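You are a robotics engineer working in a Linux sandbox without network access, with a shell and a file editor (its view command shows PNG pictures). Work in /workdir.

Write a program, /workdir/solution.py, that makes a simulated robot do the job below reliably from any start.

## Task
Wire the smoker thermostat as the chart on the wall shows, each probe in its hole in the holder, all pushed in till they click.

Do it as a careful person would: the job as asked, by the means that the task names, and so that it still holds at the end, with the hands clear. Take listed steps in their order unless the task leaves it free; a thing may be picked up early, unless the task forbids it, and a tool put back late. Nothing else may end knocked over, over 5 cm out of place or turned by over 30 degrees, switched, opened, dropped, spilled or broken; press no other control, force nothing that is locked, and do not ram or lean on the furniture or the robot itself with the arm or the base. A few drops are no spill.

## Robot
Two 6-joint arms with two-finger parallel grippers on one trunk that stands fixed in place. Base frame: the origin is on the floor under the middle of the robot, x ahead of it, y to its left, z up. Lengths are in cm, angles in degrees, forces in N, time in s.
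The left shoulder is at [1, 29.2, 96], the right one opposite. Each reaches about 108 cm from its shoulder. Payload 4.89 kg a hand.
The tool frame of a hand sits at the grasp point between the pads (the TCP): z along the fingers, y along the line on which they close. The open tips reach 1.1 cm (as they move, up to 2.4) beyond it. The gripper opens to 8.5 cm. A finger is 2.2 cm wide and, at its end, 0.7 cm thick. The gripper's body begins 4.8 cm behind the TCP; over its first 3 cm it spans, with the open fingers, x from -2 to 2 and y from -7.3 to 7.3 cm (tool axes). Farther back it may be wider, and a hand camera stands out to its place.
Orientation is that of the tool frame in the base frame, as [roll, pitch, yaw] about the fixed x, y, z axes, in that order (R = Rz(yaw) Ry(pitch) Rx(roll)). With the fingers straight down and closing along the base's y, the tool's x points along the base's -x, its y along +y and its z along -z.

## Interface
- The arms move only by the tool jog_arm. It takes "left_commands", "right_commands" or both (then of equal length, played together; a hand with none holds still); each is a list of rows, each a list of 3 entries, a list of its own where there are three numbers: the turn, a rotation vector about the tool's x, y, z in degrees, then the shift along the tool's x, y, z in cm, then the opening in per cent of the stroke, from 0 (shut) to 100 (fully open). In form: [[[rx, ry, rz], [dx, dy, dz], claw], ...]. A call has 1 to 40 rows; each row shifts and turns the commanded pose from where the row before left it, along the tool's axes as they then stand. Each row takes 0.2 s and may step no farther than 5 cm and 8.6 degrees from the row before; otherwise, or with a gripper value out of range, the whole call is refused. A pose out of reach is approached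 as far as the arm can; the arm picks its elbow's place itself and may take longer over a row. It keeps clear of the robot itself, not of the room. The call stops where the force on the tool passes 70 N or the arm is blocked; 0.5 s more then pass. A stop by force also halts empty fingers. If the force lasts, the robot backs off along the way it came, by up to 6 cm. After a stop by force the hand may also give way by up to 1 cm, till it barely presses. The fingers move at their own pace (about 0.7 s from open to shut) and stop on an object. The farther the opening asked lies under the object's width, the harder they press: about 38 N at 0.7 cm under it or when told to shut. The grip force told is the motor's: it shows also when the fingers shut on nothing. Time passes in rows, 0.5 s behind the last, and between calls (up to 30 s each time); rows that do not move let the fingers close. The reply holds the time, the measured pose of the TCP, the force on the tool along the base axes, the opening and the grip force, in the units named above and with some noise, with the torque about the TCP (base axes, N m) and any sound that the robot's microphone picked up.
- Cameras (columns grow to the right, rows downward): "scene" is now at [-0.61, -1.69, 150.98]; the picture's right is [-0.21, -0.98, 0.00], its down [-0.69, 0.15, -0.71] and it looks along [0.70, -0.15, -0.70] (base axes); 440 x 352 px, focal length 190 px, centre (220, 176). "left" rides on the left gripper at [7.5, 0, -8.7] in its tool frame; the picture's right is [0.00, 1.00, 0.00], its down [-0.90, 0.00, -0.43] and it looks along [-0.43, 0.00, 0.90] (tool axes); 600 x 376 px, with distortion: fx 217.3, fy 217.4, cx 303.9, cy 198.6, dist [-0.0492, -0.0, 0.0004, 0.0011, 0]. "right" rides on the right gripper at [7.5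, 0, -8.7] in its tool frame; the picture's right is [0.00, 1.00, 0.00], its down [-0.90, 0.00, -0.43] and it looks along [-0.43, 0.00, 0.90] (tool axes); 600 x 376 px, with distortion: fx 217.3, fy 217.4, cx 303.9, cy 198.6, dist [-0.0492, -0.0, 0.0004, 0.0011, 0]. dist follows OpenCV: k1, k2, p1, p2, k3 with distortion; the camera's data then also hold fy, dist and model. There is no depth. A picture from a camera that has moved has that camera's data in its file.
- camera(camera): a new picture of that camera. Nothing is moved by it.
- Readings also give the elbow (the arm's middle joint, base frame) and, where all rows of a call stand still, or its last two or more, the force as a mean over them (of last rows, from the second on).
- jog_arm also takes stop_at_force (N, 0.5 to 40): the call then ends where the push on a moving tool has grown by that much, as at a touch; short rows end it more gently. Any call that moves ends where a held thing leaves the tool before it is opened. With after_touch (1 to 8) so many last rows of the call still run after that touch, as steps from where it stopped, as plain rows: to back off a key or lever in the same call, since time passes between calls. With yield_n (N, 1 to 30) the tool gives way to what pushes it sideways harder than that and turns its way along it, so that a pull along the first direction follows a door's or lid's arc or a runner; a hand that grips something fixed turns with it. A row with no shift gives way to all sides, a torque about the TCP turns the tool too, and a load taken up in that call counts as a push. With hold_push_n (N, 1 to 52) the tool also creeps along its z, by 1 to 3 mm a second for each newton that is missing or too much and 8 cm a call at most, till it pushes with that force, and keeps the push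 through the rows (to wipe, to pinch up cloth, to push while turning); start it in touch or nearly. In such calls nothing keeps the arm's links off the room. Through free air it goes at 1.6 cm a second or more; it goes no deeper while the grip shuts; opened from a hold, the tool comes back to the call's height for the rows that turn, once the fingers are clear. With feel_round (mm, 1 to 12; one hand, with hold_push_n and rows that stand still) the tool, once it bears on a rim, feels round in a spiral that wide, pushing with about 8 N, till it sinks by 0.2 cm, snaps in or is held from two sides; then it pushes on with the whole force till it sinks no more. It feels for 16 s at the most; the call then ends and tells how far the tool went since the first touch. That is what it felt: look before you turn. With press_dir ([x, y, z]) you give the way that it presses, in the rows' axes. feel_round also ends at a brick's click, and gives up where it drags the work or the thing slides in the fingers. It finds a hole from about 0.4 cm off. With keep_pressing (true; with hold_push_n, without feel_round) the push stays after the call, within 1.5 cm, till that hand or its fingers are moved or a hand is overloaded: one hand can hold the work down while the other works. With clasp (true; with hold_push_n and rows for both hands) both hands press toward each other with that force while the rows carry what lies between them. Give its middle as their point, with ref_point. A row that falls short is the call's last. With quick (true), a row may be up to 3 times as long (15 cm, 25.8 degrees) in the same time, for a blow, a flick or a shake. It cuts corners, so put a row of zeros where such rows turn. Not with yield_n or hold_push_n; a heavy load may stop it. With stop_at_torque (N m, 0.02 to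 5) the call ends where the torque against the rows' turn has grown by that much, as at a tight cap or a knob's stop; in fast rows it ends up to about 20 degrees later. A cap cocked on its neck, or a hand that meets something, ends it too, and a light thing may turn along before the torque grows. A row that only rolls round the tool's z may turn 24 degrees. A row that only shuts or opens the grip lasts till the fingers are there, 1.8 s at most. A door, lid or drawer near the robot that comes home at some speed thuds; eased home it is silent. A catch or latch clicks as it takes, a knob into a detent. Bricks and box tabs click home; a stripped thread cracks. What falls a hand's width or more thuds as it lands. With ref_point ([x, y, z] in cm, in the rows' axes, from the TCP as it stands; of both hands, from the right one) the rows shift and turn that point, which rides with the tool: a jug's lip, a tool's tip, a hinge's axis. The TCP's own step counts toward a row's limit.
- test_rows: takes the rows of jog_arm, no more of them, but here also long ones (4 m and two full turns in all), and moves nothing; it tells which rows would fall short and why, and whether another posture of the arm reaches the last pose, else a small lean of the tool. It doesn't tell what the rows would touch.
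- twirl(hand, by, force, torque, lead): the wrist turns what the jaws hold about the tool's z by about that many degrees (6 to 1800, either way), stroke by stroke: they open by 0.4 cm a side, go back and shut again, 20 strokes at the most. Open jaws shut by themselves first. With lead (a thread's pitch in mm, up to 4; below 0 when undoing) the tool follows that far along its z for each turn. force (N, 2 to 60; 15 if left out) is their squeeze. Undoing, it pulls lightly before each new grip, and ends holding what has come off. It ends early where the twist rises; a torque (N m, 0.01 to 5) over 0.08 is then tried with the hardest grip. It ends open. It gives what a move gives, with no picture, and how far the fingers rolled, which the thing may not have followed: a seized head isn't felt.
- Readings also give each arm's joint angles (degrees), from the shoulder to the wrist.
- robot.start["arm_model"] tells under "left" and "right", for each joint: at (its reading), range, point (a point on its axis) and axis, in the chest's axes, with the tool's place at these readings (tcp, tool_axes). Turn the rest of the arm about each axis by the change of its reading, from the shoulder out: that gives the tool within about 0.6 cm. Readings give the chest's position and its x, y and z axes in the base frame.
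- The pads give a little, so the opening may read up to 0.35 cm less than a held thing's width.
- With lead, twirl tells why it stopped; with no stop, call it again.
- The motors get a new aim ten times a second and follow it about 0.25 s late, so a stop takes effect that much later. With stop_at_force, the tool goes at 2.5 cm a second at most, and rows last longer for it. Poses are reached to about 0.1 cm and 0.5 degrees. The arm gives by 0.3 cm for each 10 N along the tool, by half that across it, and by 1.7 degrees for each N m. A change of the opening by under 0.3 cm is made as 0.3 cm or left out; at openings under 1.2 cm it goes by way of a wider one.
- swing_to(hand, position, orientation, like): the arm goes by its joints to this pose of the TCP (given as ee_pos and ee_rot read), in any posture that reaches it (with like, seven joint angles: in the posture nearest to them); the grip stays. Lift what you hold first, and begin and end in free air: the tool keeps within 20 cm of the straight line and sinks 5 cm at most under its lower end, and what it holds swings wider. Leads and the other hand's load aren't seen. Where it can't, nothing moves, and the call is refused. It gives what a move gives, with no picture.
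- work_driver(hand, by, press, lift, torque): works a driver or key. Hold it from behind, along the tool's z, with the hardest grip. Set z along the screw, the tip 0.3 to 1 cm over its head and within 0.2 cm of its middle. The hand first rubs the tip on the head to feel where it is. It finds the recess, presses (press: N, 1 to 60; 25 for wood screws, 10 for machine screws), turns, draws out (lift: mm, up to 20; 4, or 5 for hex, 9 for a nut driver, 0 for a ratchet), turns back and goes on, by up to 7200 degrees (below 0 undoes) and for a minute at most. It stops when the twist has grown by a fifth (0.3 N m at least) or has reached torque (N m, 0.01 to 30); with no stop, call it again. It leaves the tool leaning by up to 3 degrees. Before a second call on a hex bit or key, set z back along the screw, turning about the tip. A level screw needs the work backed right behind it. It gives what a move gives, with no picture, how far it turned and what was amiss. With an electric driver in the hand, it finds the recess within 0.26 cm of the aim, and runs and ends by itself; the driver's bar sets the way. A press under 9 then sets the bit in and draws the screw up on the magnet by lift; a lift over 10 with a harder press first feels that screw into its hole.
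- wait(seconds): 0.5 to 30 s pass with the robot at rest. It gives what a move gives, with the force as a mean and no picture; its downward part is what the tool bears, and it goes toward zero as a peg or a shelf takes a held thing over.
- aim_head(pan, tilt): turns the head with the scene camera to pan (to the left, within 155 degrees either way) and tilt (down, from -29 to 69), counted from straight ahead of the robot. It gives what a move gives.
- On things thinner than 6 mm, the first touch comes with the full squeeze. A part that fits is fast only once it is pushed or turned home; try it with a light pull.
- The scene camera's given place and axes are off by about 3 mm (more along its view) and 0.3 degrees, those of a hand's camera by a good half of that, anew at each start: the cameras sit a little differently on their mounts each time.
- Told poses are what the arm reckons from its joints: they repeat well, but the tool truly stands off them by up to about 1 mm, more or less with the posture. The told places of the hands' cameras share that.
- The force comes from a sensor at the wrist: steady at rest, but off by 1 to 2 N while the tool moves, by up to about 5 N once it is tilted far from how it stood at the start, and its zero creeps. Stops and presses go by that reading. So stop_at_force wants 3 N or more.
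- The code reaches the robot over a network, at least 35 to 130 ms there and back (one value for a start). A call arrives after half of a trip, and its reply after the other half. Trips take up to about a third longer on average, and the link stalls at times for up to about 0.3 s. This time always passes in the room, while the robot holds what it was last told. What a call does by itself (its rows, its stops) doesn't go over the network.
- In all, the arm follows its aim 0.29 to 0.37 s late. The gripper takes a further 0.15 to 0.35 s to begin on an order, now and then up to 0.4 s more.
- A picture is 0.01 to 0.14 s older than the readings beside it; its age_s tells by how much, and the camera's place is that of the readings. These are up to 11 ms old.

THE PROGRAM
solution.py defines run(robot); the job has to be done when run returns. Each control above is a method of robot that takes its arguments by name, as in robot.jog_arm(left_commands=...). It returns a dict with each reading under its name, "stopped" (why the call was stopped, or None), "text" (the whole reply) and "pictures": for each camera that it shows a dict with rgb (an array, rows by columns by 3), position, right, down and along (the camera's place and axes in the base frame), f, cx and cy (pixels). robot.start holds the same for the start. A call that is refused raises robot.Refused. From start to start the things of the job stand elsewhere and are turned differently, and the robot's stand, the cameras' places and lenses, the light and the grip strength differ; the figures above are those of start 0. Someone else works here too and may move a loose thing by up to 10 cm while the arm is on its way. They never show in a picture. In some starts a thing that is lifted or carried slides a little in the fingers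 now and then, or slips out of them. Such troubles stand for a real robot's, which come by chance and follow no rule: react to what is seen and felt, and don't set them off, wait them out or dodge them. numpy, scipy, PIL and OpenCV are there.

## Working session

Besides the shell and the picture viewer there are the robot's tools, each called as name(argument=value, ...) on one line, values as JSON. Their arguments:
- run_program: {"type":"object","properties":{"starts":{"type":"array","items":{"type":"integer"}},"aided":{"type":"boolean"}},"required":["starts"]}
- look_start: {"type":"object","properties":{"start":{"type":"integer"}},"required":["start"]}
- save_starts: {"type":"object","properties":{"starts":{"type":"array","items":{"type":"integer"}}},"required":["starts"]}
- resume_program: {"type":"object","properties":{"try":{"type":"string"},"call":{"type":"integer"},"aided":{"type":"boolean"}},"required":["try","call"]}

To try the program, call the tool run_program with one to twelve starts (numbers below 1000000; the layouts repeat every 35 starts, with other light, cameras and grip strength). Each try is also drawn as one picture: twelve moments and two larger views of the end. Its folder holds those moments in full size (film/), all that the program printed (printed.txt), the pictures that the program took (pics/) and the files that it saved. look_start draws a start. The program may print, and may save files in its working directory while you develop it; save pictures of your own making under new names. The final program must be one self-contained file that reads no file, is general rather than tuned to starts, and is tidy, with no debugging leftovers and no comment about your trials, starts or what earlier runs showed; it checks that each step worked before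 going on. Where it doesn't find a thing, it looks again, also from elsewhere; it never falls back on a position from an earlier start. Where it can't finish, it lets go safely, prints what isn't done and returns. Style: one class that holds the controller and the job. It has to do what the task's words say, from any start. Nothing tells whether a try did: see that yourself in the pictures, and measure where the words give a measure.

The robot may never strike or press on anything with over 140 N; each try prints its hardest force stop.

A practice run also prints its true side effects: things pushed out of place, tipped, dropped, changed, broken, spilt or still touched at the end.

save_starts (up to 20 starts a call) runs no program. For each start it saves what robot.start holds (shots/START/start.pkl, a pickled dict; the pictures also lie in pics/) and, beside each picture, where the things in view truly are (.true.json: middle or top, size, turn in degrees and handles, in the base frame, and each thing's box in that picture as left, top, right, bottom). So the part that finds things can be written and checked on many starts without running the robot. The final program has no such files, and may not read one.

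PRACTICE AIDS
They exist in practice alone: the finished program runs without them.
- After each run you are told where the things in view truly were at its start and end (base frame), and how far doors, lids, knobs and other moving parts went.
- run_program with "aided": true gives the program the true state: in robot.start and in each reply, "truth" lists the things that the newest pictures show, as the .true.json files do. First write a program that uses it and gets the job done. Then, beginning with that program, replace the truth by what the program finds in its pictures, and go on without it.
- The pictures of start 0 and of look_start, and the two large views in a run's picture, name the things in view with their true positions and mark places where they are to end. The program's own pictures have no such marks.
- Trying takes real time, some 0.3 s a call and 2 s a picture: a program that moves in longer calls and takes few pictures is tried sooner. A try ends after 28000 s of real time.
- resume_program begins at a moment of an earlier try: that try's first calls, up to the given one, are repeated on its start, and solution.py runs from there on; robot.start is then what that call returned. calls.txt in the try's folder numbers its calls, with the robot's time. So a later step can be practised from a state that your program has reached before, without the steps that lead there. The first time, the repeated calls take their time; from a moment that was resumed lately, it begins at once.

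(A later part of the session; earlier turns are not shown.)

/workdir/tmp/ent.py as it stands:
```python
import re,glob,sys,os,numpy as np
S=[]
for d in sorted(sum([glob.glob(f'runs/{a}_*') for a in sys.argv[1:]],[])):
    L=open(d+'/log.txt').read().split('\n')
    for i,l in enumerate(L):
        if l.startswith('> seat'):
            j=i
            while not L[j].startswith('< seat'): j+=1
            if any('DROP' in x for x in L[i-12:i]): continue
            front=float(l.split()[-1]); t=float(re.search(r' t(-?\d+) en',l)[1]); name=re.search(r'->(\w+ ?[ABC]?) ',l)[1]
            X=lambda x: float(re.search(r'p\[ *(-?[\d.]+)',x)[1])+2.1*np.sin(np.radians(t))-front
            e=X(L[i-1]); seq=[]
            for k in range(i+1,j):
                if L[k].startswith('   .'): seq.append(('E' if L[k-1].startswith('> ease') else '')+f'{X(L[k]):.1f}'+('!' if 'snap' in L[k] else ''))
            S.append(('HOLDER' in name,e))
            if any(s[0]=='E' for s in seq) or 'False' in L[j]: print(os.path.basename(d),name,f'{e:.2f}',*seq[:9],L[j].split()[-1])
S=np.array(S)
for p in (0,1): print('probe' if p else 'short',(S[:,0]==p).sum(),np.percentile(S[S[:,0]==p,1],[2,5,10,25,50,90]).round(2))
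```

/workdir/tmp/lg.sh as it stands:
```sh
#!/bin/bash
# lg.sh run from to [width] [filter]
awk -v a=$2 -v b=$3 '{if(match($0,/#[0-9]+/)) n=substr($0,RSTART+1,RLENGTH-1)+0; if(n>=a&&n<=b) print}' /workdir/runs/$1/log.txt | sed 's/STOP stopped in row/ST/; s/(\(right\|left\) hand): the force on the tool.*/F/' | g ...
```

run_program(starts=[945,981,1017,1053,1089,1125,1161,1197,1233,1269,1305,1348])

```text
start 945: the program ran to its end; ended at 884 s after 366 calls; force stops 0; side effects: none; picture: runs/037_start945/film.png
truly, at the start (base frame, cm): black lead middle [62.2, 12.0, 74.2]; black plug middle [72.0, 12.5, 74.7], turned -102.0 degrees; black plug middle [70.9, 7.4, 74.7], turned -102.0 degrees; white lead middle [72.6, -1.6, 74.3]; white plug middle [79.8, 5.2, 74.7], turned -62.0 degrees; white plug middle [82.2, 0.6, 74.7], turned -62.0 degrees; red lead middle [67.2, -15.0, 74.3]; red plug middle [74.7, -7.9, 74.7], turned -60.0 degrees; red probe middle [77.5, -12.3, 74.7], turned -60.0 degrees; blue lead middle [70.3, -20.1, 74.4]; blue plug middle [80.0, -23.5, 74.7], turned -123.0 degrees; blue probe middle [77.5, -28.0, 74.7], turned -123.0 degrees; yellow lead middle [82.1, -45.2, 74.3]; yellow plug middle [91.4, -40.7, 74.7], turned -78.0 degrees; yellow probe middle [92.8, -45.7, 74.7], turned -78.0 degrees
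truly, at the end (base frame, cm): black lead middle [78.0, 2.9, 76.8]; black plug middle [86.5, 12.0, 79.0], turned -90.0 degrees; white lead middle [77.4, -4.1, 76.3]; white plug middle [86.4, 1.8, 78.9], turned -90.0 degrees; red lead middle [79.1, -23.6, 76.1]; red probe middle [88.5, -32.2, 79.0], turned -90.0 degrees; blue lead middle [78.8, -27.2, 76.3]; blue probe middle [88.5, -36.4, 79.0], turned -90.0 degrees; yellow lead middle [77.7, -25.4, 76.8]; yellow probe middle [88.5, -28.0, 79.0], turned -90.0 degrees; drip pan middle [53.2, 35.2, 76.1], turned 0.0 degrees; peppered brisket piece middle [50.1, 55.5, 76.0], turned 0.0 degrees; heat baffle middle [57.3, 55.2, 77.2], turned 0.0 degrees; cooking grate middle [70.3, 38.2, 75.9], turned -90.0 degrees
blue lead: pushed into FLAT
blue lead: pushed into HOLDER C
red lead: pushed into HOLDER B
red lead: pushed into PIT
yellow lead: pushed into POINT
yellow lead: pushed into HOLDER A
white lead: pushed into FAN
white lead: pushed into BLOWER
black lead: pushed into BATTERY
black lead: pushed into POWER
all five leads are wired
calls 366 pics 55 clock 883.6

start 981: the program ran to its end; ended at 672 s after 279 calls; force stops 0; side effects: none; picture: runs/037_start981/film.png
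truly, at the start (base frame, cm): black lead middle [66.9, 18.7, 74.3]; black plug middle [76.0, 15.0, 74.7], turned -127.0 degrees; black plug middle [72.9, 10.9, 74.7], turned -127.0 degrees; white lead middle [68.8, -3.0, 74.4]; white plug middle [76.8, 2.4, 74.7], turned -70.0 degrees; white plug middle [78.7, -2.3, 74.7], turned -70.0 degrees; red lead middle [67.0, -6.5, 74.3]; red plug middle [77.0, -9.2, 74.7], turned -117.0 degrees; red probe middle [74.7, -13.8, 74.7], turned -120.0 degrees; blue lead middle [66.8, -24.9, 74.3]; blue plug middle [77.0, -23.1, 74.7], turned -93.0 degrees; blue probe middle [77.0, -28.2, 74.7], turned -93.0 degrees; yellow lead middle [71.2, -41.3, 74.3]; yellow plug middle [81.3, -39.0, 74.7], turned -91.0 degrees; yellow probe middle [81.5, -44.2, 74.7], turned -91.0 degrees; drip pan middle [53.2, 35.2, 76.1], turned 0.0 degrees
truly, at the end (base frame, cm): black lead middle [78.0, 2.7, 76.7]; black plug middle [86.5, 12.0, 79.0], turned -90.0 degrees; white lead middle [79.0, -7.9, 76.9]; white plug middle [86.4, 1.8, 78.9], turned -91.0 degrees; red lead middle [78.7, -22.6, 76.6]; red probe middle [88.5, -32.2, 79.0], turned -90.0 degrees; blue lead middle [78.7, -27.2, 76.4]; blue probe middle [88.5, -36.4, 79.0], turned -90.0 degrees; yellow lead middle [77.6, -25.1, 77.0]; yellow probe middle [88.5, -28.0, 79.0], turned -90.0 degrees; drip pan middle [53.2, 35.2, 76.1], turned 0.0 degrees; cooking grate middle [70.3, 38.2, 75.9], turned -90.0 degrees; heat baffle middle [57.3, 55.2, 77.2], turned 0.0 degrees; peppered brisket piece middle [50.1, 55.5, 76.0], turned 0.0 degrees
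blue lead: pushed into FLAT
blue lead: pushed into HOLDER C
red lead: pushed into HOLDER B
red lead: pushed into PIT
yellow lead: pushed into POINT
yellow lead: pushed into HOLDER A
white lead: pushed into FAN
white lead: pushed into BLOWER
black lead: pushed into POWER
black lead: pushed into BATTERY
all five leads are wired
calls 279 pics 49 clock 671.6

start 1017: the program ran to its end; ended at 772 s after 330 calls; force stops 0; side effects: none; picture: runs/037_start1017/film.png
truly, at the start (base frame, cm): black lead middle [64.8, 12.2, 74.2]; black plug middle [74.6, 13.7, 74.7], turned -97.0 degrees; black plug middle [74.0, 8.5, 74.7], turned -97.0 degrees; white lead middle [67.7, -1.4, 74.3]; white plug middle [76.6, 2.7, 74.7], turned -79.0 degrees; white plug middle [77.6, -2.0, 74.7], turned -82.0 degrees; red lead middle [66.6, -10.4, 74.3]; red plug middle [76.9, -9.0, 74.7], turned -95.0 degrees; red probe middle [76.5, -14.2, 74.7], turned -98.0 degrees; blue lead middle [63.1, -18.2, 74.4]; blue plug middle [73.4, -18.6, 74.7], turned -107.0 degrees; blue probe middle [72.2, -23.6, 74.7], turned -108.0 degrees; yellow lead middle [72.4, -27.4, 74.5]; yellow plug middle [83.1, -28.7, 74.7], turned -126.0 degrees; yellow probe middle [80.4, -33.1, 74.7], turned -126.0 degrees; drip pan middle [53.2, 35.2, 76.1], turned 0.0 degrees
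truly, at the end (base frame, cm): black lead middle [78.0, 2.7, 76.8]; black plug middle [86.5, 12.0, 79.0], turned -90.0 degrees; white lead middle [77.5, -4.2, 76.4]; white plug middle [86.5, 1.8, 79.0], turned -90.0 degrees; red lead middle [79.5, -24.1, 76.1]; red probe middle [88.5, -32.2, 79.0], turned -90.0 degrees; blue lead middle [78.6, -27.6, 76.7]; blue probe middle [88.5, -36.4, 79.0], turned -90.0 degrees; yellow lead middle [78.2, -27.5, 77.5]; yellow probe middle [88.5, -28.0, 79.0], turned -90.0 degrees; drip pan middle [53.2, 35.2, 76.1], turned 0.0 degrees; cooking grate middle [70.3, 38.2, 75.9], turned -90.0 degrees; heat baffle middle [57.3, 55.2, 77.2], turned 0.0 degrees; peppered brisket piece middle [50.1, 55.5, 76.0], turned 0.0 degrees
blue lead: pushed into HOLDER C
blue lead: pushed into FLAT
red lead: pushed into HOLDER B
red lead: pushed into PIT
yellow lead: pushed into POINT
yellow lead: pushed into HOLDER A
white lead: pushed into FAN
white lead: pushed into BLOWER
black lead: pushed into POWER
black lead: pushed into BATTERY
all five leads are wired
calls 330 pics 59 clock 771.5

start 1053: the program ran to its end; ended at 811 s after 333 calls; force stops 0; side effects: none; picture: runs/037_start1053/film.png
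truly, at the start (base frame, cm): black lead middle [61.6, 12.9, 74.1]; black plug middle [71.4, 12.9, 74.7], turned -105.0 degrees; black plug middle [70.1, 8.0, 74.7], turned -105.0 degrees; white lead middle [69.0, -3.1, 74.4]; white plug middle [77.6, 2.1, 74.7], turned -74.0 degrees; white plug middle [78.7, -3.1, 74.7], turned -79.0 degrees; red lead middle [71.2, -8.0, 74.3]; red probe middle [80.8, -12.6, 74.7], turned -101.0 degrees; blue lead middle [70.2, -28.4, 74.3]; blue plug middle [78.3, -22.0, 74.7], turned -65.0 degrees; blue probe middle [80.7, -26.5, 74.7], turned -65.0 degrees; yellow lead middle [66.4, -34.1, 74.4]; yellow plug middle [76.6, -33.1, 74.7], turned -99.0 degrees; yellow probe middle [76.3, -38.3, 74.7], turned -97.0 degrees; drip pan middle [53.2, 35.2, 76.1], turned 0.0 degrees
truly, at the end (base frame, cm): black lead middle [78.0, 2.7, 76.9]; black plug middle [86.5, 12.0, 79.0], turned -90.0 degrees; white lead middle [77.4, -4.2, 76.5]; white plug middle [86.5, 1.8, 79.0], turned -90.0 degrees; red lead middle [78.5, -23.5, 76.9]; red probe middle [88.5, -32.2, 79.0], turned -90.0 degrees; blue lead middle [78.6, -27.2, 76.7]; blue probe middle [88.5, -36.4, 79.0], turned -90.0 degrees; yellow lead middle [77.6, -25.2, 77.0]; yellow probe middle [88.5, -28.0, 79.0], turned -90.0 degrees; drip pan middle [53.2, 35.2, 76.1], turned 0.0 degrees; cooking grate middle [70.3, 38.2, 75.9], turned -90.0 degrees; heat baffle middle [57.3, 55.2, 77.2], turned 0.0 degrees; peppered brisket piece middle [50.1, 55.5, 76.0], turned 0.0 degrees
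blue lead: pushed into FLAT
blue lead: pushed into HOLDER C
red lead: pushed into HOLDER B
red lead: pushed into PIT
yellow lead: pushed into POINT
yellow lead: pushed into HOLDER A
white lead: pushed into FAN
white lead: pushed into BLOWER
black lead: pushed into POWER
black lead: pushed into BATTERY
all five leads are wired
calls 333 pics 60 clock 811.1

start 1089: the program ran to its end; ended at 739 s after 310 calls; force stops 0; side effects: none; picture: runs/037_start1089/film.png
truly, at the start (base frame, cm): black lead middle [69.4, 7.0, 74.2]; black plug middle [76.4, 13.4, 74.7], turned -57.0 degrees; black plug middle [79.3, 9.0, 74.7], turned -57.0 degrees; white lead middle [62.2, 0.6, 74.2]; white plug middle [73.9, 2.8, 74.7], turned -77.0 degrees; white plug middle [69.1, -4.0, 74.7], turned -103.0 degrees; red lead middle [68.5, -9.9, 74.3]; red plug middle [78.8, -8.6, 74.7], turned -92.0 degrees; red probe middle [78.4, -13.7, 74.7], turned -98.0 degrees; blue lead middle [66.6, -29.8, 74.3]; blue plug middle [75.2, -24.2, 74.7], turned -70.0 degrees; blue probe middle [77.3, -28.9, 74.7], turned -70.0 degrees; yellow lead middle [73.4, -31.9, 74.9]; yellow plug middle [83.4, -34.5, 74.7], turned -115.0 degrees; yellow probe middle [81.5, -39.3, 74.7], turned -115.0 degrees; drip pan middle [53.2, 35.2, 76.1], turned 0.0 degrees
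truly, at the end (base frame, cm): black lead middle [77.9, 3.1, 76.8]; black plug middle [86.5, 12.0, 79.0], turned -90.0 degrees; white lead middle [77.5, -4.0, 76.4]; white plug middle [86.5, 1.8, 79.0], turned -90.0 degrees; red lead middle [78.5, -23.5, 77.0]; red probe middle [88.5, -32.2, 79.0], turned -90.0 degrees; blue lead middle [78.5, -27.2, 76.8]; blue probe middle [88.5, -36.4, 79.0], turned -90.0 degrees; yellow lead middle [77.4, -24.8, 77.2]; yellow probe middle [88.5, -28.0, 79.0], turned -90.0 degrees; drip pan middle [53.2, 35.2, 76.1], turned 0.0 degrees; cooking grate middle [70.3, 38.2, 75.9], turned -90.0 degrees; heat baffle middle [57.3, 55.2, 77.2], turned 0.0 degrees; peppered brisket piece middle [50.1, 55.5, 76.0], turned 0.0 degrees
blue lead: pushed into FLAT
blue lead: pushed into HOLDER C
red lead: pushed into HOLDER B
red lead: pushed into PIT
yellow lead: pushed into POINT
yellow lead: pushed into HOLDER A
white lead: pushed into BLOWER
white lead: pushed into FAN
black lead: pushed into POWER
black lead: pushed into BATTERY
all five leads are wired
calls 310 pics 56 clock 738.9

start 1125: the program ran to its end; ended at 693 s after 306 calls; force stops 0; side effects: none; picture: runs/037_start1125/film.png
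truly, at the start (base frame, cm): black lead middle [61.5, 13.1, 74.3]; black plug middle [71.3, 13.1, 74.7], turned -106.0 degrees; black plug middle [69.9, 8.1, 74.7], turned -106.0 degrees; white lead middle [60.1, -1.4, 74.3]; white plug middle [69.0, 2.7, 74.7], turned -81.0 degrees; white plug middle [69.9, -2.4, 74.7], turned -81.0 degrees; red lead middle [59.2, -14.1, 74.3]; red plug middle [67.9, -8.6, 74.7], turned -71.0 degrees; red probe middle [69.8, -13.4, 74.7], turned -71.0 degrees; blue lead middle [54.8, -23.2, 74.3]; blue plug middle [64.9, -21.0, 74.7], turned -91.0 degrees; blue probe middle [65.1, -26.1, 74.7], turned -91.0 degrees; yellow lead middle [55.9, -35.4, 74.3]; yellow plug middle [66.2, -36.0, 74.7], turned -107.0 degrees; yellow probe middle [65.0, -41.0, 74.7], turned -107.0 degrees; drip pan middle [43.2, 35.2, 76.1], turned 0.0 degrees
truly, at the end (base frame, cm): black lead middle [68.0, 2.7, 76.8]; black plug middle [76.5, 12.0, 79.0], turned -90.0 degrees; black plug middle [76.5, -6.4, 79.0], turned -90.0 degrees; white lead middle [67.4, -4.2, 76.5]; white plug middle [76.5, 1.8, 79.0], turned -90.0 degrees; white plug middle [76.5, -10.2, 79.0], turned -90.0 degrees; red lead middle [68.6, -23.5, 76.8]; red plug middle [76.7, -14.0, 79.0], turned -90.0 degrees; red probe middle [78.5, -32.2, 79.0], turned -90.0 degrees; blue lead middle [68.6, -27.2, 76.6]; blue plug middle [76.7, -17.8, 79.0], turned -90.0 degrees; blue probe middle [78.5, -36.4, 79.0], turned -90.0 degrees; yellow lead middle [67.6, -25.2, 76.9]; yellow plug middle [76.7, -21.6, 79.0], turned -90.0 degrees; yellow probe middle [78.5, -28.0, 79.0], turned -90.0 degrees; drip pan middle [43.2, 35.2, 76.1], turned 0.0 degrees
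blue lead: pushed into FLAT
blue lead: pushed into HOLDER C
red lead: pushed into HOLDER B
red lead: pushed into PIT
yellow lead: pushed into POINT
yellow lead: pushed into HOLDER A
white lead: pushed into FAN
white lead: pushed into BLOWER
black lead: pushed into POWER
black lead: pushed into BATTERY
all five leads are wired
calls 306 pics 56 clock 693.2

start 1161: the program ran to its end; ended at 771 s after 326 calls; force stops 0; side effects: none; picture: runs/037_start1161/film.png
truly, at the start (base frame, cm): black lead middle [67.9, 9.2, 74.4]; black plug middle [77.7, 9.5, 74.7], turned -104.0 degrees; black plug middle [76.7, 4.6, 74.7], turned -107.0 degrees; white lead middle [73.4, 4.0, 74.3]; white plug middle [83.2, 4.6, 74.7], turned -102.0 degrees; white plug middle [82.2, -0.5, 74.7], turned -102.0 degrees; red lead middle [67.1, -19.0, 74.3]; red plug middle [74.9, -12.2, 74.7], turned -63.0 degrees; red probe middle [77.6, -16.7, 74.7], turned -63.0 degrees; blue lead middle [71.1, -31.4, 74.3]; blue plug middle [77.9, -23.6, 74.7], turned -55.0 degrees; blue probe middle [81.1, -27.6, 74.7], turned -55.0 degrees; yellow lead middle [69.0, -39.4, 74.4]; yellow plug middle [78.8, -36.7, 74.7], turned -91.0 degrees; yellow probe middle [79.6, -41.9, 74.7], turned -87.0 degrees; drip pan middle [53.2, 30.2, 76.1], turned 0.0 degrees
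truly, at the end (base frame, cm): black lead middle [78.0, -2.2, 76.7]; black plug middle [86.5, 7.0, 79.0], turned -90.0 degrees; white lead middle [77.5, -9.1, 76.3]; white plug middle [86.5, -3.2, 79.0], turned -90.0 degrees; red lead middle [78.6, -28.5, 76.8]; red probe middle [88.5, -37.2, 79.0], turned -90.0 degrees; blue lead middle [78.6, -32.5, 76.7]; yellow lead middle [77.7, -30.2, 76.9]; yellow plug middle [86.7, -26.6, 79.0], turned -90.0 degrees; yellow probe middle [88.5, -33.0, 79.0], turned -90.0 degrees; drip pan middle [53.2, 30.2, 76.1], turned 0.0 degrees; heat baffle middle [57.3, 50.2, 77.2], turned 0.0 degrees; peppered brisket piece middle [50.1, 50.5, 76.0], turned 0.0 degrees; cooking grate middle [70.3, 33.2, 75.9], turned -90.0 degrees
blue lead: pushed into HOLDER C
blue lead: pushed into FLAT
red lead: pushed into HOLDER B
red lead: pushed into PIT
yellow lead: pushed into POINT
yellow lead: pushed into HOLDER A
white lead: pushed into FAN
white lead: pushed into BLOWER
black lead: pushed into BATTERY
black lead: pushed into POWER
all five leads are wired
calls 326 pics 60 clock 771.2

start 1197: the program ran to its end; ended at 740 s after 306 calls; force stops 0; side effects: none; picture: runs/037_start1197/film.png
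truly, at the start (base frame, cm): black lead middle [63.3, 14.5, 74.3]; black plug middle [73.1, 15.2, 74.7], turned -101.0 degrees; black plug middle [72.1, 10.2, 74.7], turned -101.0 degrees; white lead middle [60.0, 4.3, 74.2]; white plug middle [69.8, 4.0, 74.7], turned -107.0 degrees; white plug middle [68.3, -0.9, 74.7], turned -107.0 degrees; red lead middle [65.1, -14.8, 74.3]; red plug middle [75.3, -13.0, 74.7], turned -94.0 degrees; red probe middle [75.3, -18.2, 74.7], turned -94.0 degrees; blue lead middle [64.9, -24.2, 74.3]; blue plug middle [75.7, -23.9, 74.7], turned -99.0 degrees; blue probe middle [74.0, -29.0, 74.7], turned -103.0 degrees; yellow lead middle [65.2, -33.9, 74.3]; yellow plug middle [75.1, -37.6, 74.7], turned -116.0 degrees; yellow probe middle [72.3, -41.7, 74.7], turned -125.0 degrees; drip pan middle [48.2, 35.2, 76.1], turned 0.0 degrees
truly, at the end (base frame, cm): black lead middle [72.9, 2.7, 76.9]; black plug middle [81.5, 12.0, 79.0], turned -90.0 degrees; black plug middle [81.5, -6.4, 79.0], turned -90.0 degrees; white lead middle [72.4, -4.2, 76.6]; white plug middle [81.5, 1.8, 79.0], turned -90.0 degrees; white plug middle [81.5, -10.2, 79.0], turned -90.0 degrees; red lead middle [73.5, -23.0, 76.9]; red plug middle [81.7, -14.0, 79.0], turned -90.0 degrees; red probe middle [83.5, -32.2, 79.0], turned -90.0 degrees; blue lead middle [73.7, -27.2, 76.6]; blue plug middle [81.7, -17.8, 79.0], turned -90.0 degrees; blue probe middle [83.5, -36.4, 79.0], turned -90.0 degrees; yellow lead middle [72.7, -25.1, 76.9]; yellow plug middle [81.7, -21.6, 79.0], turned -90.0 degrees; yellow probe middle [83.5, -28.0, 79.0], turned -90.0 degrees; drip pan middle [48.2, 35.2, 76.1], turned 0.0 degrees
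blue lead: pushed into FLAT
blue lead: pushed into HOLDER C
red lead: pushed into PIT
red lead: pushed into HOLDER B
yellow lead: pushed into POINT
yellow lead: pushed into HOLDER A
white lead: pushed into FAN
white lead: pushed into BLOWER
black lead: pushed into POWER
black lead: pushed into BATTERY
all five leads are wired
calls 306 pics 56 clock 740.0

start 1233: the program ran to its end; ended at 781 s after 326 calls; force stops 0; side effects: none; picture: runs/037_start1233/film.png
truly, at the start (base frame, cm): black lead middle [63.7, 10.8, 74.3]; black plug middle [73.1, 7.7, 74.7], turned -123.0 degrees; black plug middle [70.2, 3.4, 74.7], turned -124.0 degrees; white lead middle [68.3, 2.3, 74.3]; white plug middle [77.9, 0.2, 74.7], turned -117.0 degrees; white plug middle [75.6, -4.4, 74.7], turned -117.0 degrees; red lead middle [67.7, -13.9, 74.3]; red plug middle [78.0, -14.2, 74.7], turned -105.0 degrees; red probe middle [77.0, -19.2, 74.7], turned -105.0 degrees; blue lead middle [61.2, -26.4, 74.3]; blue plug middle [71.5, -25.9, 74.7], turned -101.0 degrees; blue probe middle [70.8, -31.1, 74.7], turned -101.0 degrees; yellow lead middle [55.5, -41.3, 74.1]; yellow plug middle [64.8, -36.8, 74.7], turned -78.0 degrees; yellow probe middle [66.1, -41.7, 74.7], turned -78.0 degrees; drip pan middle [48.2, 30.2, 76.1], turned 0.0 degrees
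truly, at the end (base frame, cm): black lead middle [73.0, -2.1, 76.6]; black plug middle [81.5, 7.0, 79.0], turned -90.0 degrees; white lead middle [72.5, -9.1, 76.3]; white plug middle [81.5, -3.2, 79.0], turned -90.0 degrees; red lead middle [73.7, -29.0, 76.8]; red probe middle [83.5, -37.2, 79.0], turned -90.0 degrees; blue lead middle [73.7, -32.2, 76.6]; yellow lead middle [72.7, -30.2, 76.9]; yellow plug middle [81.7, -26.6, 79.0], turned -90.0 degrees; yellow probe middle [83.5, -33.0, 79.0], turned -90.0 degrees; drip pan middle [48.2, 30.2, 76.1], turned 0.0 degrees; heat baffle middle [52.3, 50.2, 77.2], turned 0.0 degrees; cooking grate middle [65.3, 33.2, 75.9], turned -90.0 degrees; peppered brisket piece middle [45.1, 50.5, 76.0], turned 0.0 degrees; lid thermometer middle [79.7, 30.2, 76.7], turned -90.0 degrees; chimney cap middle [79.7, 23.5, 76.6], turned -90.0 degrees
blue lead: pushed into FLAT
blue lead: pushed into HOLDER C
red lead: pushed into HOLDER B
red lead: pushed into PIT
yellow lead: pushed into POINT
yellow lead: pushed into HOLDER A
white lead: pushed into FAN
white lead: pushed into BLOWER
black lead: pushed into BATTERY
black lead: pushed into POWER
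all five leads are wired
calls 326 pics 60 clock 780.9

start 1269: the program ran to its end; ended at 693 s after 295 calls; force stops 0; side effects: none; picture: runs/037_start1269/film.png
truly, at the start (base frame, cm): black lead middle [73.7, 15.7, 74.3]; black plug middle [83.3, 13.4, 74.7], turned -119.0 degrees; black plug middle [80.8, 8.8, 74.7], turned -119.0 degrees; white lead middle [71.1, 5.7, 74.3]; white plug middle [80.3, 2.2, 74.7], turned -126.0 degrees; white plug middle [77.3, -1.9, 74.7], turned -126.0 degrees; red lead middle [68.1, -19.5, 74.4]; red plug middle [74.9, -11.8, 74.7], turned -54.0 degrees; red probe middle [78.2, -15.8, 74.7], turned -56.0 degrees; blue lead middle [68.7, -22.6, 74.4]; blue plug middle [79.1, -23.4, 74.7], turned -106.0 degrees; blue probe middle [77.5, -28.5, 74.7], turned -110.0 degrees; yellow lead middle [76.4, -47.2, 74.3]; yellow plug middle [84.2, -40.4, 74.7], turned -63.0 degrees; yellow probe middle [86.8, -44.9, 74.7], turned -63.0 degrees; drip pan middle [53.2, 35.2, 76.1], turned 0.0 degrees
truly, at the end (base frame, cm): black lead middle [77.9, 2.7, 76.8]; black plug middle [86.5, 12.0, 79.0], turned -90.0 degrees; white lead middle [77.4, -4.2, 76.5]; white plug middle [86.5, 1.8, 79.0], turned -90.0 degrees; red lead middle [79.8, -24.4, 76.0]; red probe middle [88.5, -32.2, 79.0], turned -90.0 degrees; blue lead middle [78.8, -27.2, 76.3]; blue probe middle [88.5, -36.4, 79.0], turned -90.0 degrees; yellow lead middle [77.7, -25.3, 76.8]; yellow probe middle [88.5, -28.0, 79.0], turned -90.0 degrees; drip pan middle [53.2, 35.2, 76.1], turned 0.0 degrees; cooking grate middle [70.3, 38.2, 75.9], turned -90.0 degrees; heat baffle middle [57.3, 55.2, 77.2], turned 0.0 degrees; peppered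 brisket piece middle [50.1, 55.5, 76.0], turned 0.0 degrees
blue lead: pushed into FLAT
blue lead: pushed into HOLDER C
red lead: pushed into HOLDER B
red lead: pushed into PIT
yellow lead: pushed into POINT
yellow lead: pushed into HOLDER A
white lead: pushed into FAN
white lead: pushed into BLOWER
black lead: pushed into POWER
black lead: pushed into BATTERY
all five leads are wired
calls 295 pics 53 clock 692.9

start 1305: the program ran to its end; ended at 625 s after 272 calls; force stops 0; side effects: none; picture: runs/037_start1305/film.png
truly, at the start (base frame, cm): black lead middle [61.0, 8.5, 74.3]; black plug middle [68.9, 14.3, 74.7], turned -69.0 degrees; black plug middle [70.8, 9.5, 74.7], turned -69.0 degrees; white lead middle [56.6, -5.4, 74.3]; white plug middle [65.5, -1.1, 74.7], turned -80.0 degrees; white plug middle [66.4, -6.2, 74.7], turned -80.0 degrees; red lead middle [59.8, -17.3, 74.3]; red plug middle [68.3, -11.5, 74.7], turned -69.0 degrees; red probe middle [70.5, -16.2, 74.7], turned -69.0 degrees; blue lead middle [61.6, -22.3, 74.4]; blue plug middle [71.8, -23.7, 74.7], turned -111.0 degrees; blue probe middle [70.2, -28.6, 74.7], turned -111.0 degrees; yellow lead middle [60.3, -38.6, 74.3]; yellow plug middle [70.7, -38.8, 74.7], turned -105.0 degrees; yellow probe middle [69.6, -43.9, 74.7], turned -105.0 degrees; drip pan middle [43.2, 35.2, 76.1], turned 0.0 degrees
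truly, at the end (base frame, cm): black lead middle [67.9, 2.7, 76.8]; black plug middle [76.5, 12.0, 79.0], turned -90.0 degrees; black plug middle [76.5, -6.4, 79.0], turned -90.0 degrees; white lead middle [67.5, -4.1, 76.4]; white plug middle [76.5, 1.8, 79.0], turned -90.0 degrees; white plug middle [76.5, -10.2, 79.0], turned -90.0 degrees; red lead middle [69.2, -24.0, 76.1]; red plug middle [76.7, -14.0, 79.0], turned -90.0 degrees; red probe middle [78.5, -32.2, 79.0], turned -90.0 degrees; blue lead middle [68.8, -27.6, 76.5]; blue plug middle [76.7, -17.8, 79.0], turned -90.0 degrees; blue probe middle [78.5, -36.4, 79.0], turned -90.0 degrees; yellow lead middle [67.6, -25.1, 77.0]; yellow plug middle [76.7, -21.6, 79.0], turned -90.0 degrees; yellow probe middle [78.5, -28.0, 79.0], turned -90.0 degrees; drip pan middle [43.2, 35.2, 76.1], turned 0.0 degrees
blue lead: pushed into HOLDER C
blue lead: pushed into FLAT
red lead: pushed into HOLDER B
red lead: pushed into PIT
yellow lead: pushed into POINT
yellow lead: pushed into HOLDER A
white lead: pushed into BLOWER
white lead: pushed into FAN
black lead: pushed into POWER
black lead: pushed into BATTERY
all five leads are wired
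calls 272 pics 49 clock 624.8

start 1348: the program ran to its end; ended at 827 s after 354 calls; force stops 0; side effects: none; picture: runs/037_start1348/film.png
truly, at the start (base frame, cm): black lead middle [67.2, 11.1, 74.3]; black plug middle [77.0, 11.9, 74.7], turned -101.0 degrees; black plug middle [76.1, 6.8, 74.7], turned -101.0 degrees; white lead middle [65.8, -3.6, 74.3]; white plug middle [74.9, -0.4, 74.7], turned -85.0 degrees; white plug middle [75.6, -5.4, 74.7], turned -88.0 degrees; red lead middle [60.6, -9.6, 74.4]; red plug middle [70.9, -10.2, 74.7], turned -107.0 degrees; red probe middle [69.8, -15.5, 74.7], turned -108.0 degrees; blue lead middle [61.4, -24.9, 74.4]; blue plug middle [70.7, -20.5, 74.7], turned -78.0 degrees; blue probe middle [72.1, -25.6, 74.7], turned -80.0 degrees; yellow lead middle [57.3, -33.2, 74.3]; yellow plug middle [67.2, -31.3, 74.8], turned -98.0 degrees; yellow probe middle [67.7, -36.8, 74.7], turned -92.0 degrees; drip pan middle [48.2, 35.2, 76.1], turned 0.0 degrees
truly, at the end (base frame, cm): black lead middle [72.9, 2.7, 77.0]; black plug middle [81.5, 12.0, 79.0], turned -90.0 degrees; black plug middle [81.5, -6.4, 79.0], turned -90.0 degrees; white lead middle [72.5, -4.0, 76.5]; white plug middle [81.5, 1.8, 79.0], turned -90.0 degrees; white plug middle [81.5, -10.2, 79.0], turned -90.0 degrees; red lead middle [73.9, -23.0, 76.4]; red plug middle [81.7, -14.0, 79.0], turned -90.0 degrees; red probe middle [83.5, -32.2, 79.0], turned -90.0 degrees; blue lead middle [73.9, -26.8, 76.5]; blue plug middle [81.7, -17.8, 79.0], turned -90.0 degrees; blue probe middle [83.5, -36.4, 79.0], turned -90.0 degrees; yellow lead middle [75.3, -24.7, 77.3]; yellow plug middle [81.7, -21.6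, 79.0], turned -91.0 degrees; yellow probe middle [83.5, -28.0, 79.0], turned -89.0 degrees; drip pan middle [48.2, 35.2, 76.1], turned 0.0 degrees
blue lead: pushed into HOLDER C
blue lead: pushed into FLAT
red lead: pushed into HOLDER B
red lead: pushed into PIT
yellow lead: pushed into POINT
yellow lead: pushed into HOLDER A
white lead: pushed into BLOWER
white lead: pushed into FAN
black lead: pushed into POWER
black lead: pushed into BATTERY
all five leads are wired
calls 354 pics 64 clock 827.0
```

```bash
cd /workdir; python3 tmp/sum.py 037; python3 tmp/ent.py 037; for d in runs/037_*; do echo -n "$(grep -c 'snap$' $d/log.txt) "; done
```

```text
037_start1017 | room put#42 put#60 | blu C(h-19)x3 FLA(h59) | red B(h86 e2.5 c)x3 PIT(h91) | yel POI(h-11)x4 A(h-91 s-15)x3 | whi FAN(h9) BLO(h49) | bla POW(h-7) BAT(h70) | insp == ['all five leads are wired', 'calls 330 pics 59 clock 771.5']
037_start1053 | room put#32 put#50 | blu FLA(h26) C(h-23) | red B(h-12) PIT(h66) | yel POI(h-9) A(h-62) | whi feel#221 FAN(h12)FAIL#224 put#224 FAN(h1) BLO(h45) | bla POW(h-15) BAT(h77) | insp == ['all five leads are wired', 'calls 333 pics 60 clock 811.1']
037_start1089 | room put#32 put#50 | blu FLA(h21) feel#100 C(h-46) | red B(h-9) PIT(h71) | yel POI(h-10) A(h-60) | whi BLO(h14) FAN(h-70) | bla POW(h37) BAT(h70) | insp == ['all five leads are wired', 'calls 310 pics 56 clock 738.9']
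037_start1125 | room put#32 put#50 | blu FLA(h-0) feel#100 C(h-53) | red B(h17) PIT(h75) | yel POI(h-8) A(h-63) | whi FAN(h9) BLO(h40) | bla POW(h-15) BAT(h50) | insp == ['all five leads are wired', 'calls 306 pics 56 clock 693.2']
037_start1161 | room put#32 put#50 | blu C(h33) FLA(h65) | red B(h26) PIT(h85) | yel POI(h-10) A(h-63) | whi FAN(h-13) BLO(h31) | bla BAT(h25) drag#286 feel#313 POW(h-89 s-15) | insp == ['all five leads are wired', 'calls 326 pics 60 clock 771.2']
037_start1197 | room put#32 put#50 | blu FLA(h-8) C(h-39) | red PIT(h-3) B(h-6 e2.5 c) | yel feel#174 POI(h-11) A(h-64) | whi FAN(h-18) BLO(h56) | bla POW(h-10) BAT(h63) | insp == ['all five leads are wired', 'calls 306 pics 56 clock 740.0']
037_start1233 | room put#32 put#50 | blu FLA(h-10) C(h-50) | red B(h-17) put#142 PIT(h47) | yel POI(h-9) A(h-61) | whi FAN(h-28) BLO(h7)x3 | bla BAT(h-5) POW(h-45) | insp == ['all five leads are wired', 'calls 326 pics 60 clock 780.9']
037_start1269 | room | blu FLA(h-15) feel#67 C(h-35)x3 | red B(h75 e3.0) PIT(h91) | yel POI(h28) put#159 feel#186 feel#188 A(h-74) | whi FAN(h-37) BLO(h31) | bla POW(h-29) BAT(h31 s-15) | insp == ['all five leads are wired', 'calls 295 pics 53 clock 692.9']
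037_start1305 | room | blu C(h-23) FLA(h11) | red B(h62 e2.5) PIT(h77) | yel POI(h-13) A(h-68) | whi BLO(h11) FAN(h-36) | bla POW(h20) BAT(h63) | insp == ['all five leads are wired', 'calls 272 pics 49 clock 624.8']
037_start1348 | room put#32 put#51 | blu C(h65) FLA(h67) | red feel#125 feel#127 B(h-20)x3 PIT(h77) | yel put#171 POI(h2 s-15)x3 put#219 A(h-22) | whi BLO(h6) FAN(h-14)x3 | bla POW(h-10) BAT(h46) | insp == ['all five leads are wired', 'calls 354 pics 64 clock 827.0']
037_start945 | room | blu FLA(h-32) C(h-38) | red feel#100 B(h76)x4 PIT(h91) | yel drag#144 POI(h10 e2.5 c) feel#206 A(h-62)x4 | whi feel#236 again#239 FAN(h27) feel#276 feel#278 again#280 BLO(h47)x3 | bla BAT(h-11) POW(h-66) | insp P P == ['all five leads are wired', 'calls 366 pics 55 clock 883.6']
037_start981 | room | blu FLA(h-3) C(h-48) | red B(h-31) PIT(h59) | yel POI(h1) A(h-64) | whi feel#190 FAN(h90) BLO(h79) | bla POW(h-38) BAT(h66) | insp == ['all five leads are wired', 'calls 279 pics 49 clock 671.6']
037_start1053 FAN 0.36 0.6 E0.6 0.7 False
037_start1089 HOLDER C 1.83 3.4 E5.2! 5.7 5.7 True
037_start1125 HOLDER C 1.92 3.1 E5.1! 5.6 5.6 True
037_start1161 POWER 0.20 E0.6 1.8! 1.8 True
037_start1197 POINT 0.17 E1.0 1.6! True
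037_start1269 HOLDER C 1.56 3.1 E3.8 5.2! True
037_start1269 HOLDER A 1.50 2.8 E3.0 3.2 E4.2 5.7! 5.6 True
037_start1348 HOLDER B 1.57 2.9 E3.0 3.3 E4.0 5.2! True
037_start945 HOLDER B 1.27 1.5 E2.9 3.6 5.4! 5.4 True
037_start945 HOLDER A 1.04 1.1 E2.8 3.5 5.5! 5.4 True
037_start945 FAN 0.38 0.8 E0.8 1.6 1.6 1.6 1.3 1.2 1.6 1.5 True
037_start945 BLOWER 0.45 0.7 E0.7 0.9 E0.9 1.2 1.1 1.3 1.2 1.6 True
037_start981 FAN 0.41 0.8 E1.0! 1.1 True
short 85 [0.25 0.34 0.37 0.41 0.47 0.93]
probe 36 [1.2  1.32 1.53 1.74 1.82 1.92]
10 10 10 10 10 10 10 10 10 10 10 10 
```

View /workdir/runs/037_start1348/film.png

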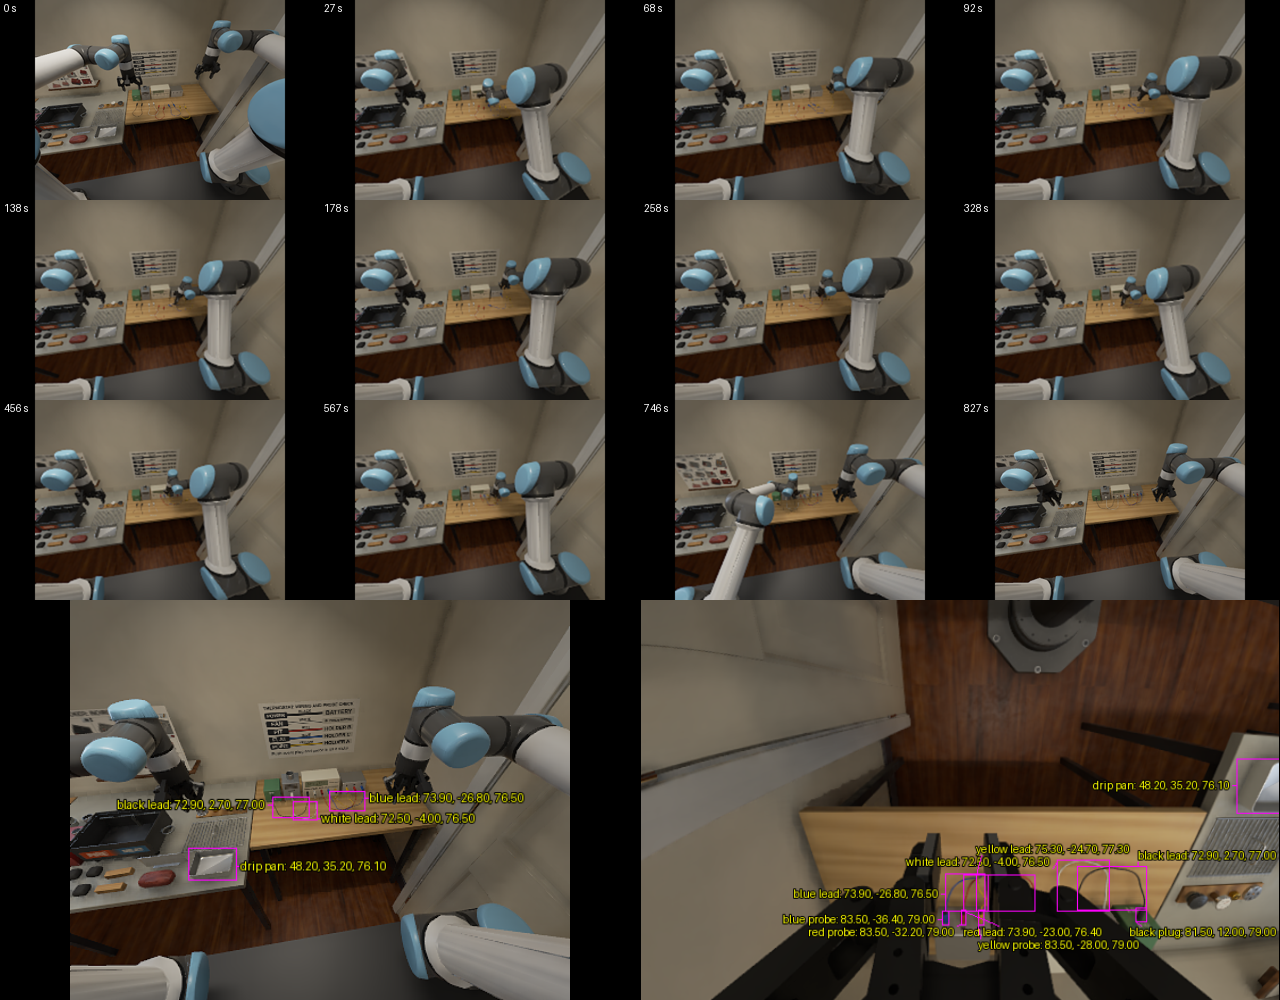

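```bash
cd /workdir; ls runs/037_start945 | grep -v pkl; ls runs/037_start945/film | head -30; tmp/lg.sh 037_start945 232 244 190; tmp/lg.sh 037_start945 272 290 190; grep -n "secure" -A12 runs/037_start945/log.txt | sed 's/STOP stopped in row/ST/; s/(\(right\|left\) hand): the force on the tool[^;]*;[^;]*one/F/' | cut -c1-170 | head -50
```

```text
calls.txt
film
film.png
log.txt
pics
printed.txt
solution.py
00_0s.png
01_45s.png
02_72s.png
03_113s.png
04_149s.png
05_211s.png
06_277s.png
07_384s.png
08_480s.png
09_676s.png
10_796s.png
11_884s.png
   . #232 t541 r n18 g9.0 p[-3.52  3.81  7.73] h-0 F[-1.6  0.6 -0.5] op1.34 ST 8 F
   . #233 t542 r n1 g30.0 p[-4.    3.87  7.73] h-0 F[ 0.5  0.8 -0.1] op1.34  
   . #234 t543 r n1 g6.0 p[-3.99  3.87  6.57] h0 F[-0.2  0.6  0.4] op1.34  
   . #235 t545 r n18 g9.0 p[-3.3   3.86  6.54] h0 F[-0.7  1.  -0.3] op1.34 ST 9 F
> seat #235 grip[right white->FAN at [-6.46 14.4   1.14] h-0 skew-27 t15 en0.0 covFalse flip0 behind0.0 op3.0 direct1 cost0.2] -3.1405470851665847
   . #236 t548 r n14 g30.0 p[-2.85  3.89  6.46] h0 F[ 1.8  1.  -2.4] op1.34 ST 10 F
< push_home #236 False
> ease_in #236 right
   . #237 t565 r n2 g- p[-2.93  3.94  6.36] h1 F[-6.9  1.8  0.4] op1.34  
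< ease_in #237 None
   . #238 t568 r n11 g30.0 p[-2.04  3.93  6.24] h1 F[-31.   -2.9   1.7] op1.34  
   . #239 t569 r n1 g- p[-2.06  3.92  6.21] h1 F[-3.4  0.4 -3.1] op1.34  
< push_home #239 False
> press_again #239 right FAN
   . #240 t571 r n1 g- p[-2.06  3.92  6.22] h1 F[-0.3  0.4  0.2] op2.53  
   . #241 t572 r n2 g5.0 p[-2.43  3.85  6.47] h0 F[ 0.   0.7 -0.2] op2.53  
   . #242 t574 r n1 g- p[-2.44  3.83  6.46] h0 F[-0.2  0.1 -0.4] op1.34  
   . #243 t576 r n13 g30.0 p[-2.13  3.88  6.51] h0 F[0.  0.2 1.6] op1.34 ST 10 F
< push_home #243 False
   . #244 t578 r n1 g- p[-2.15  3.87  6.51] h0 F[-0.1  0.4  0.2] op2.53  
   . #272 t639 r n18 g9.0 p[-3.53 15.89  6.57] h-0 F[-0.2  0.2  1.4] op1.41 ST 6 F
   . #273 t640 r n1 g30.0 p[-4.1  15.9   6.54] h-0 F[ 0.5  0.4 -0.3] op1.41  
   . #274 t641 r n1 g6.0 p[-4.14 15.91  6.65] h-0 F[ 0.2  0.8 -0.4] op1.41  
   . #275 t644 r n18 g9.0 p[-3.35 15.89  6.52] h-0 F[-1.2  0.5  0.1] op1.41 ST 9 F
> seat #275 grip[right white->BLOWER at [-8.55 18.55  1.22] h-0 skew-47 t17 en0.0 covFalse flip0 behind0.0 op3.0 direct1 cost0.5] -3.1826087351681274
   . #276 t646 r n13 g30.0 p[-3.11 15.91  6.53] h-0 F[-1.2 -0.4 -1.3] op1.41 ST 10 F
< push_home #276 False
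> ease_in #276 right
   . #277 t659 r n2 g- p[-3.14 15.77  6.56] h2 F[-0.8 -1.6 -1.1] op1.41 ST 2 (right hand): it sank and bears again, or is held from two sides; the commanded pose is now the measured one 
< ease_in #277 None
   . #278 t661 r n12 g30.0 p[-2.89 15.76  6.49] h2 F[-0.7 -0.1 -0.3] op1.41 ST 10 F
< push_home #278 False
> ease_in #278 right
   . #279 t676 r n2 g- p[-2.88 15.61  6.54] h6 F[-1.4  1.8 -0.8] op1.41 ST 2 (right hand): it sank and bears again, or is held from two sides; the commanded pose is now the measured one 
< ease_in #279 None
   . #280 t679 r n11 g30.0 p[-2.61 15.67  6.41] h6 F[ 1.2  1.3 -1.8] op1.34 ST 10 F
< push_home #280 False
> press_again #280 right BLOWER
   . #281 t680 r n1 g- p[-2.71 15.6   6.58] h5 F[0.1 0.8 0.1] op2.56  
   . #282 t681 r n2 g5.0 p[-2.54 15.82  6.44] h-0 F[-0.1  0.6 -0.7] op2.56  
   . #283 t683 r n1 g- p[-2.59 15.85  6.49] h-0 F[-1.3  1.5  0. ] op1.34  
   . #284 t685 r n13 g30.0 p[-2.19 15.88  6.52] h-0 F[-0.1  1.   0.8] op1.34 ST 11 F
< push_home #284 False
   . #285 t687 r n1 g- p[-2.24 15.8   6.51] h-0 F[0.  0.5 0.3] op2.53  
   . #286 t689 r n7 g5.0 p[-4.9  15.78  6.38] h-0 F[-0.2  0.5  0. ] op2.53  
   . #287 t690 r n1 g- p[-5.06 15.82  6.31] h-0 F[-3.2  0.2 -0.1] op0.77  
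   . #288 t693 r n12 g30.0 p[-4.91 16.    6.05] h0 F[-0.8  0.4  1.8] op0.77 ST 10 F
< push_home #288 False
< press_again #288 True
< seat #288 True
< insert #288 True
   . #289 t694 r n1 g- p[-4.83 15.97  6.03] h0 F[-0.1  0.  -0.3] op2.53  
< wire #289 None
> wire #289 black
> search #289 black 2 0
   . #290 t699 r n4 g6.0 p[-4.85 15.99 15.42] h0 F[ 0.3  0.1 -0.2] op2.53  
553:> secure #346 BLOWER
554-> press_again #346 left BLOWER
555-   . #347 t832 l n13 g- p[-3.54 15.92 15.39] h-0 F[-0.4  0.4 -0.5] op2.56  
556-   . #348 t834 l n1 g5.0 p[-3.54 15.9  12.98] h-0 F[ 0.3 -0.2  0.7] op2.56  
557-   . #349 t838 l n17 g5.0 p[-2.63 15.85  6.35] h-0 F[ 0.3 -0.3  1. ] op2.56  
558-   . #350 t839 l n1 g- p[-2.64 15.83  6.35] h-0 F[ 0.  -1.4  1. ] op1.34  
559-   . #351 t842 l n13 g30.0 p[-2.1  15.82  6.42] h0 F[-2.1  0.   0.4] op1.34 ST 12 (left hand): the force on the tool changed snap
560-< push_home #351 True
561-< press_again #351 True
562-   . #352 t844 l n1 g- p[-2.11 15.89  6.41] h-0 F[-0.8 -0.9  0.1] op2.53  
563:< secure #352 True
564:> secure #352 FAN
565-> press_again #352 right FAN
566-   . #353 t848 l n4 g6.0 p[-4.27 15.87 15.42] h-0 F[ 0.3 -0.1 -0.2] op2.53  
567-   . #354 t852 l n17 g- p[-38.67  45.93  32.5 ] h-0 F[0.  0.1 0.1] op2.53  
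568-   . #355 t857 r n18 g- p[-3.54  4.01 15.39] h-0 F[ 0.  -0.3 -0.1] op2.50  
569-   . #356 t858 r n1 g5.0 p[-3.51  3.98 12.91] h-0 F[0.  0.1 0.5] op2.50  
570-   . #357 t862 r n17 g5.0 p[-2.59  3.94  6.32] h-0 F[0.1 0.3 0. ] op2.50  
571-   . #358 t864 r n1 g- p[-2.59  3.89  6.32] h-0 F[-0.2 -1.5  0.5] op1.34  
572-   . #359 t866 r n13 g30.0 p[-2.41  3.9   6.33] h-0 F[-0.1 -0.8 -0.4] op1.34 ST 9 (right hand): the force on the tool changed 
573-< push_home #359 False
574-   . #360 t868 r n1 g- p[-2.43  3.92  6.34] h0 F[-0.3 -0.2  0.1] op2.53  
575-   . #361 t870 r n7 g5.0 p[-4.98  3.97  6.34] h0 F[0.4 0.6 0. ] op2.53  
576-   . #362 t871 r n1 g- p[-4.97  3.98  6.35] h0 F[0.6 0.7 0. ] op0.67  
--
581:< secure #364 True
582-   . #365 t880 r n4 g6.0 p[-4.95  3.96 15.55] h0 F[ 0.4  0.1 -0.8] op2.50  
583-   . #366 t884 r n17 g- p[-46.26 -18.16  34.59] h-0 F[ 0.2 -0.3 -0.1] op2.50  
584-origin [ 88.12 -14.05  74.  ] [np.float64(0.06471488008501014), np.float64(0.08368086827750432), np.float64(0.10053487111073167), np.float64(0.07208002090113973), np.
```

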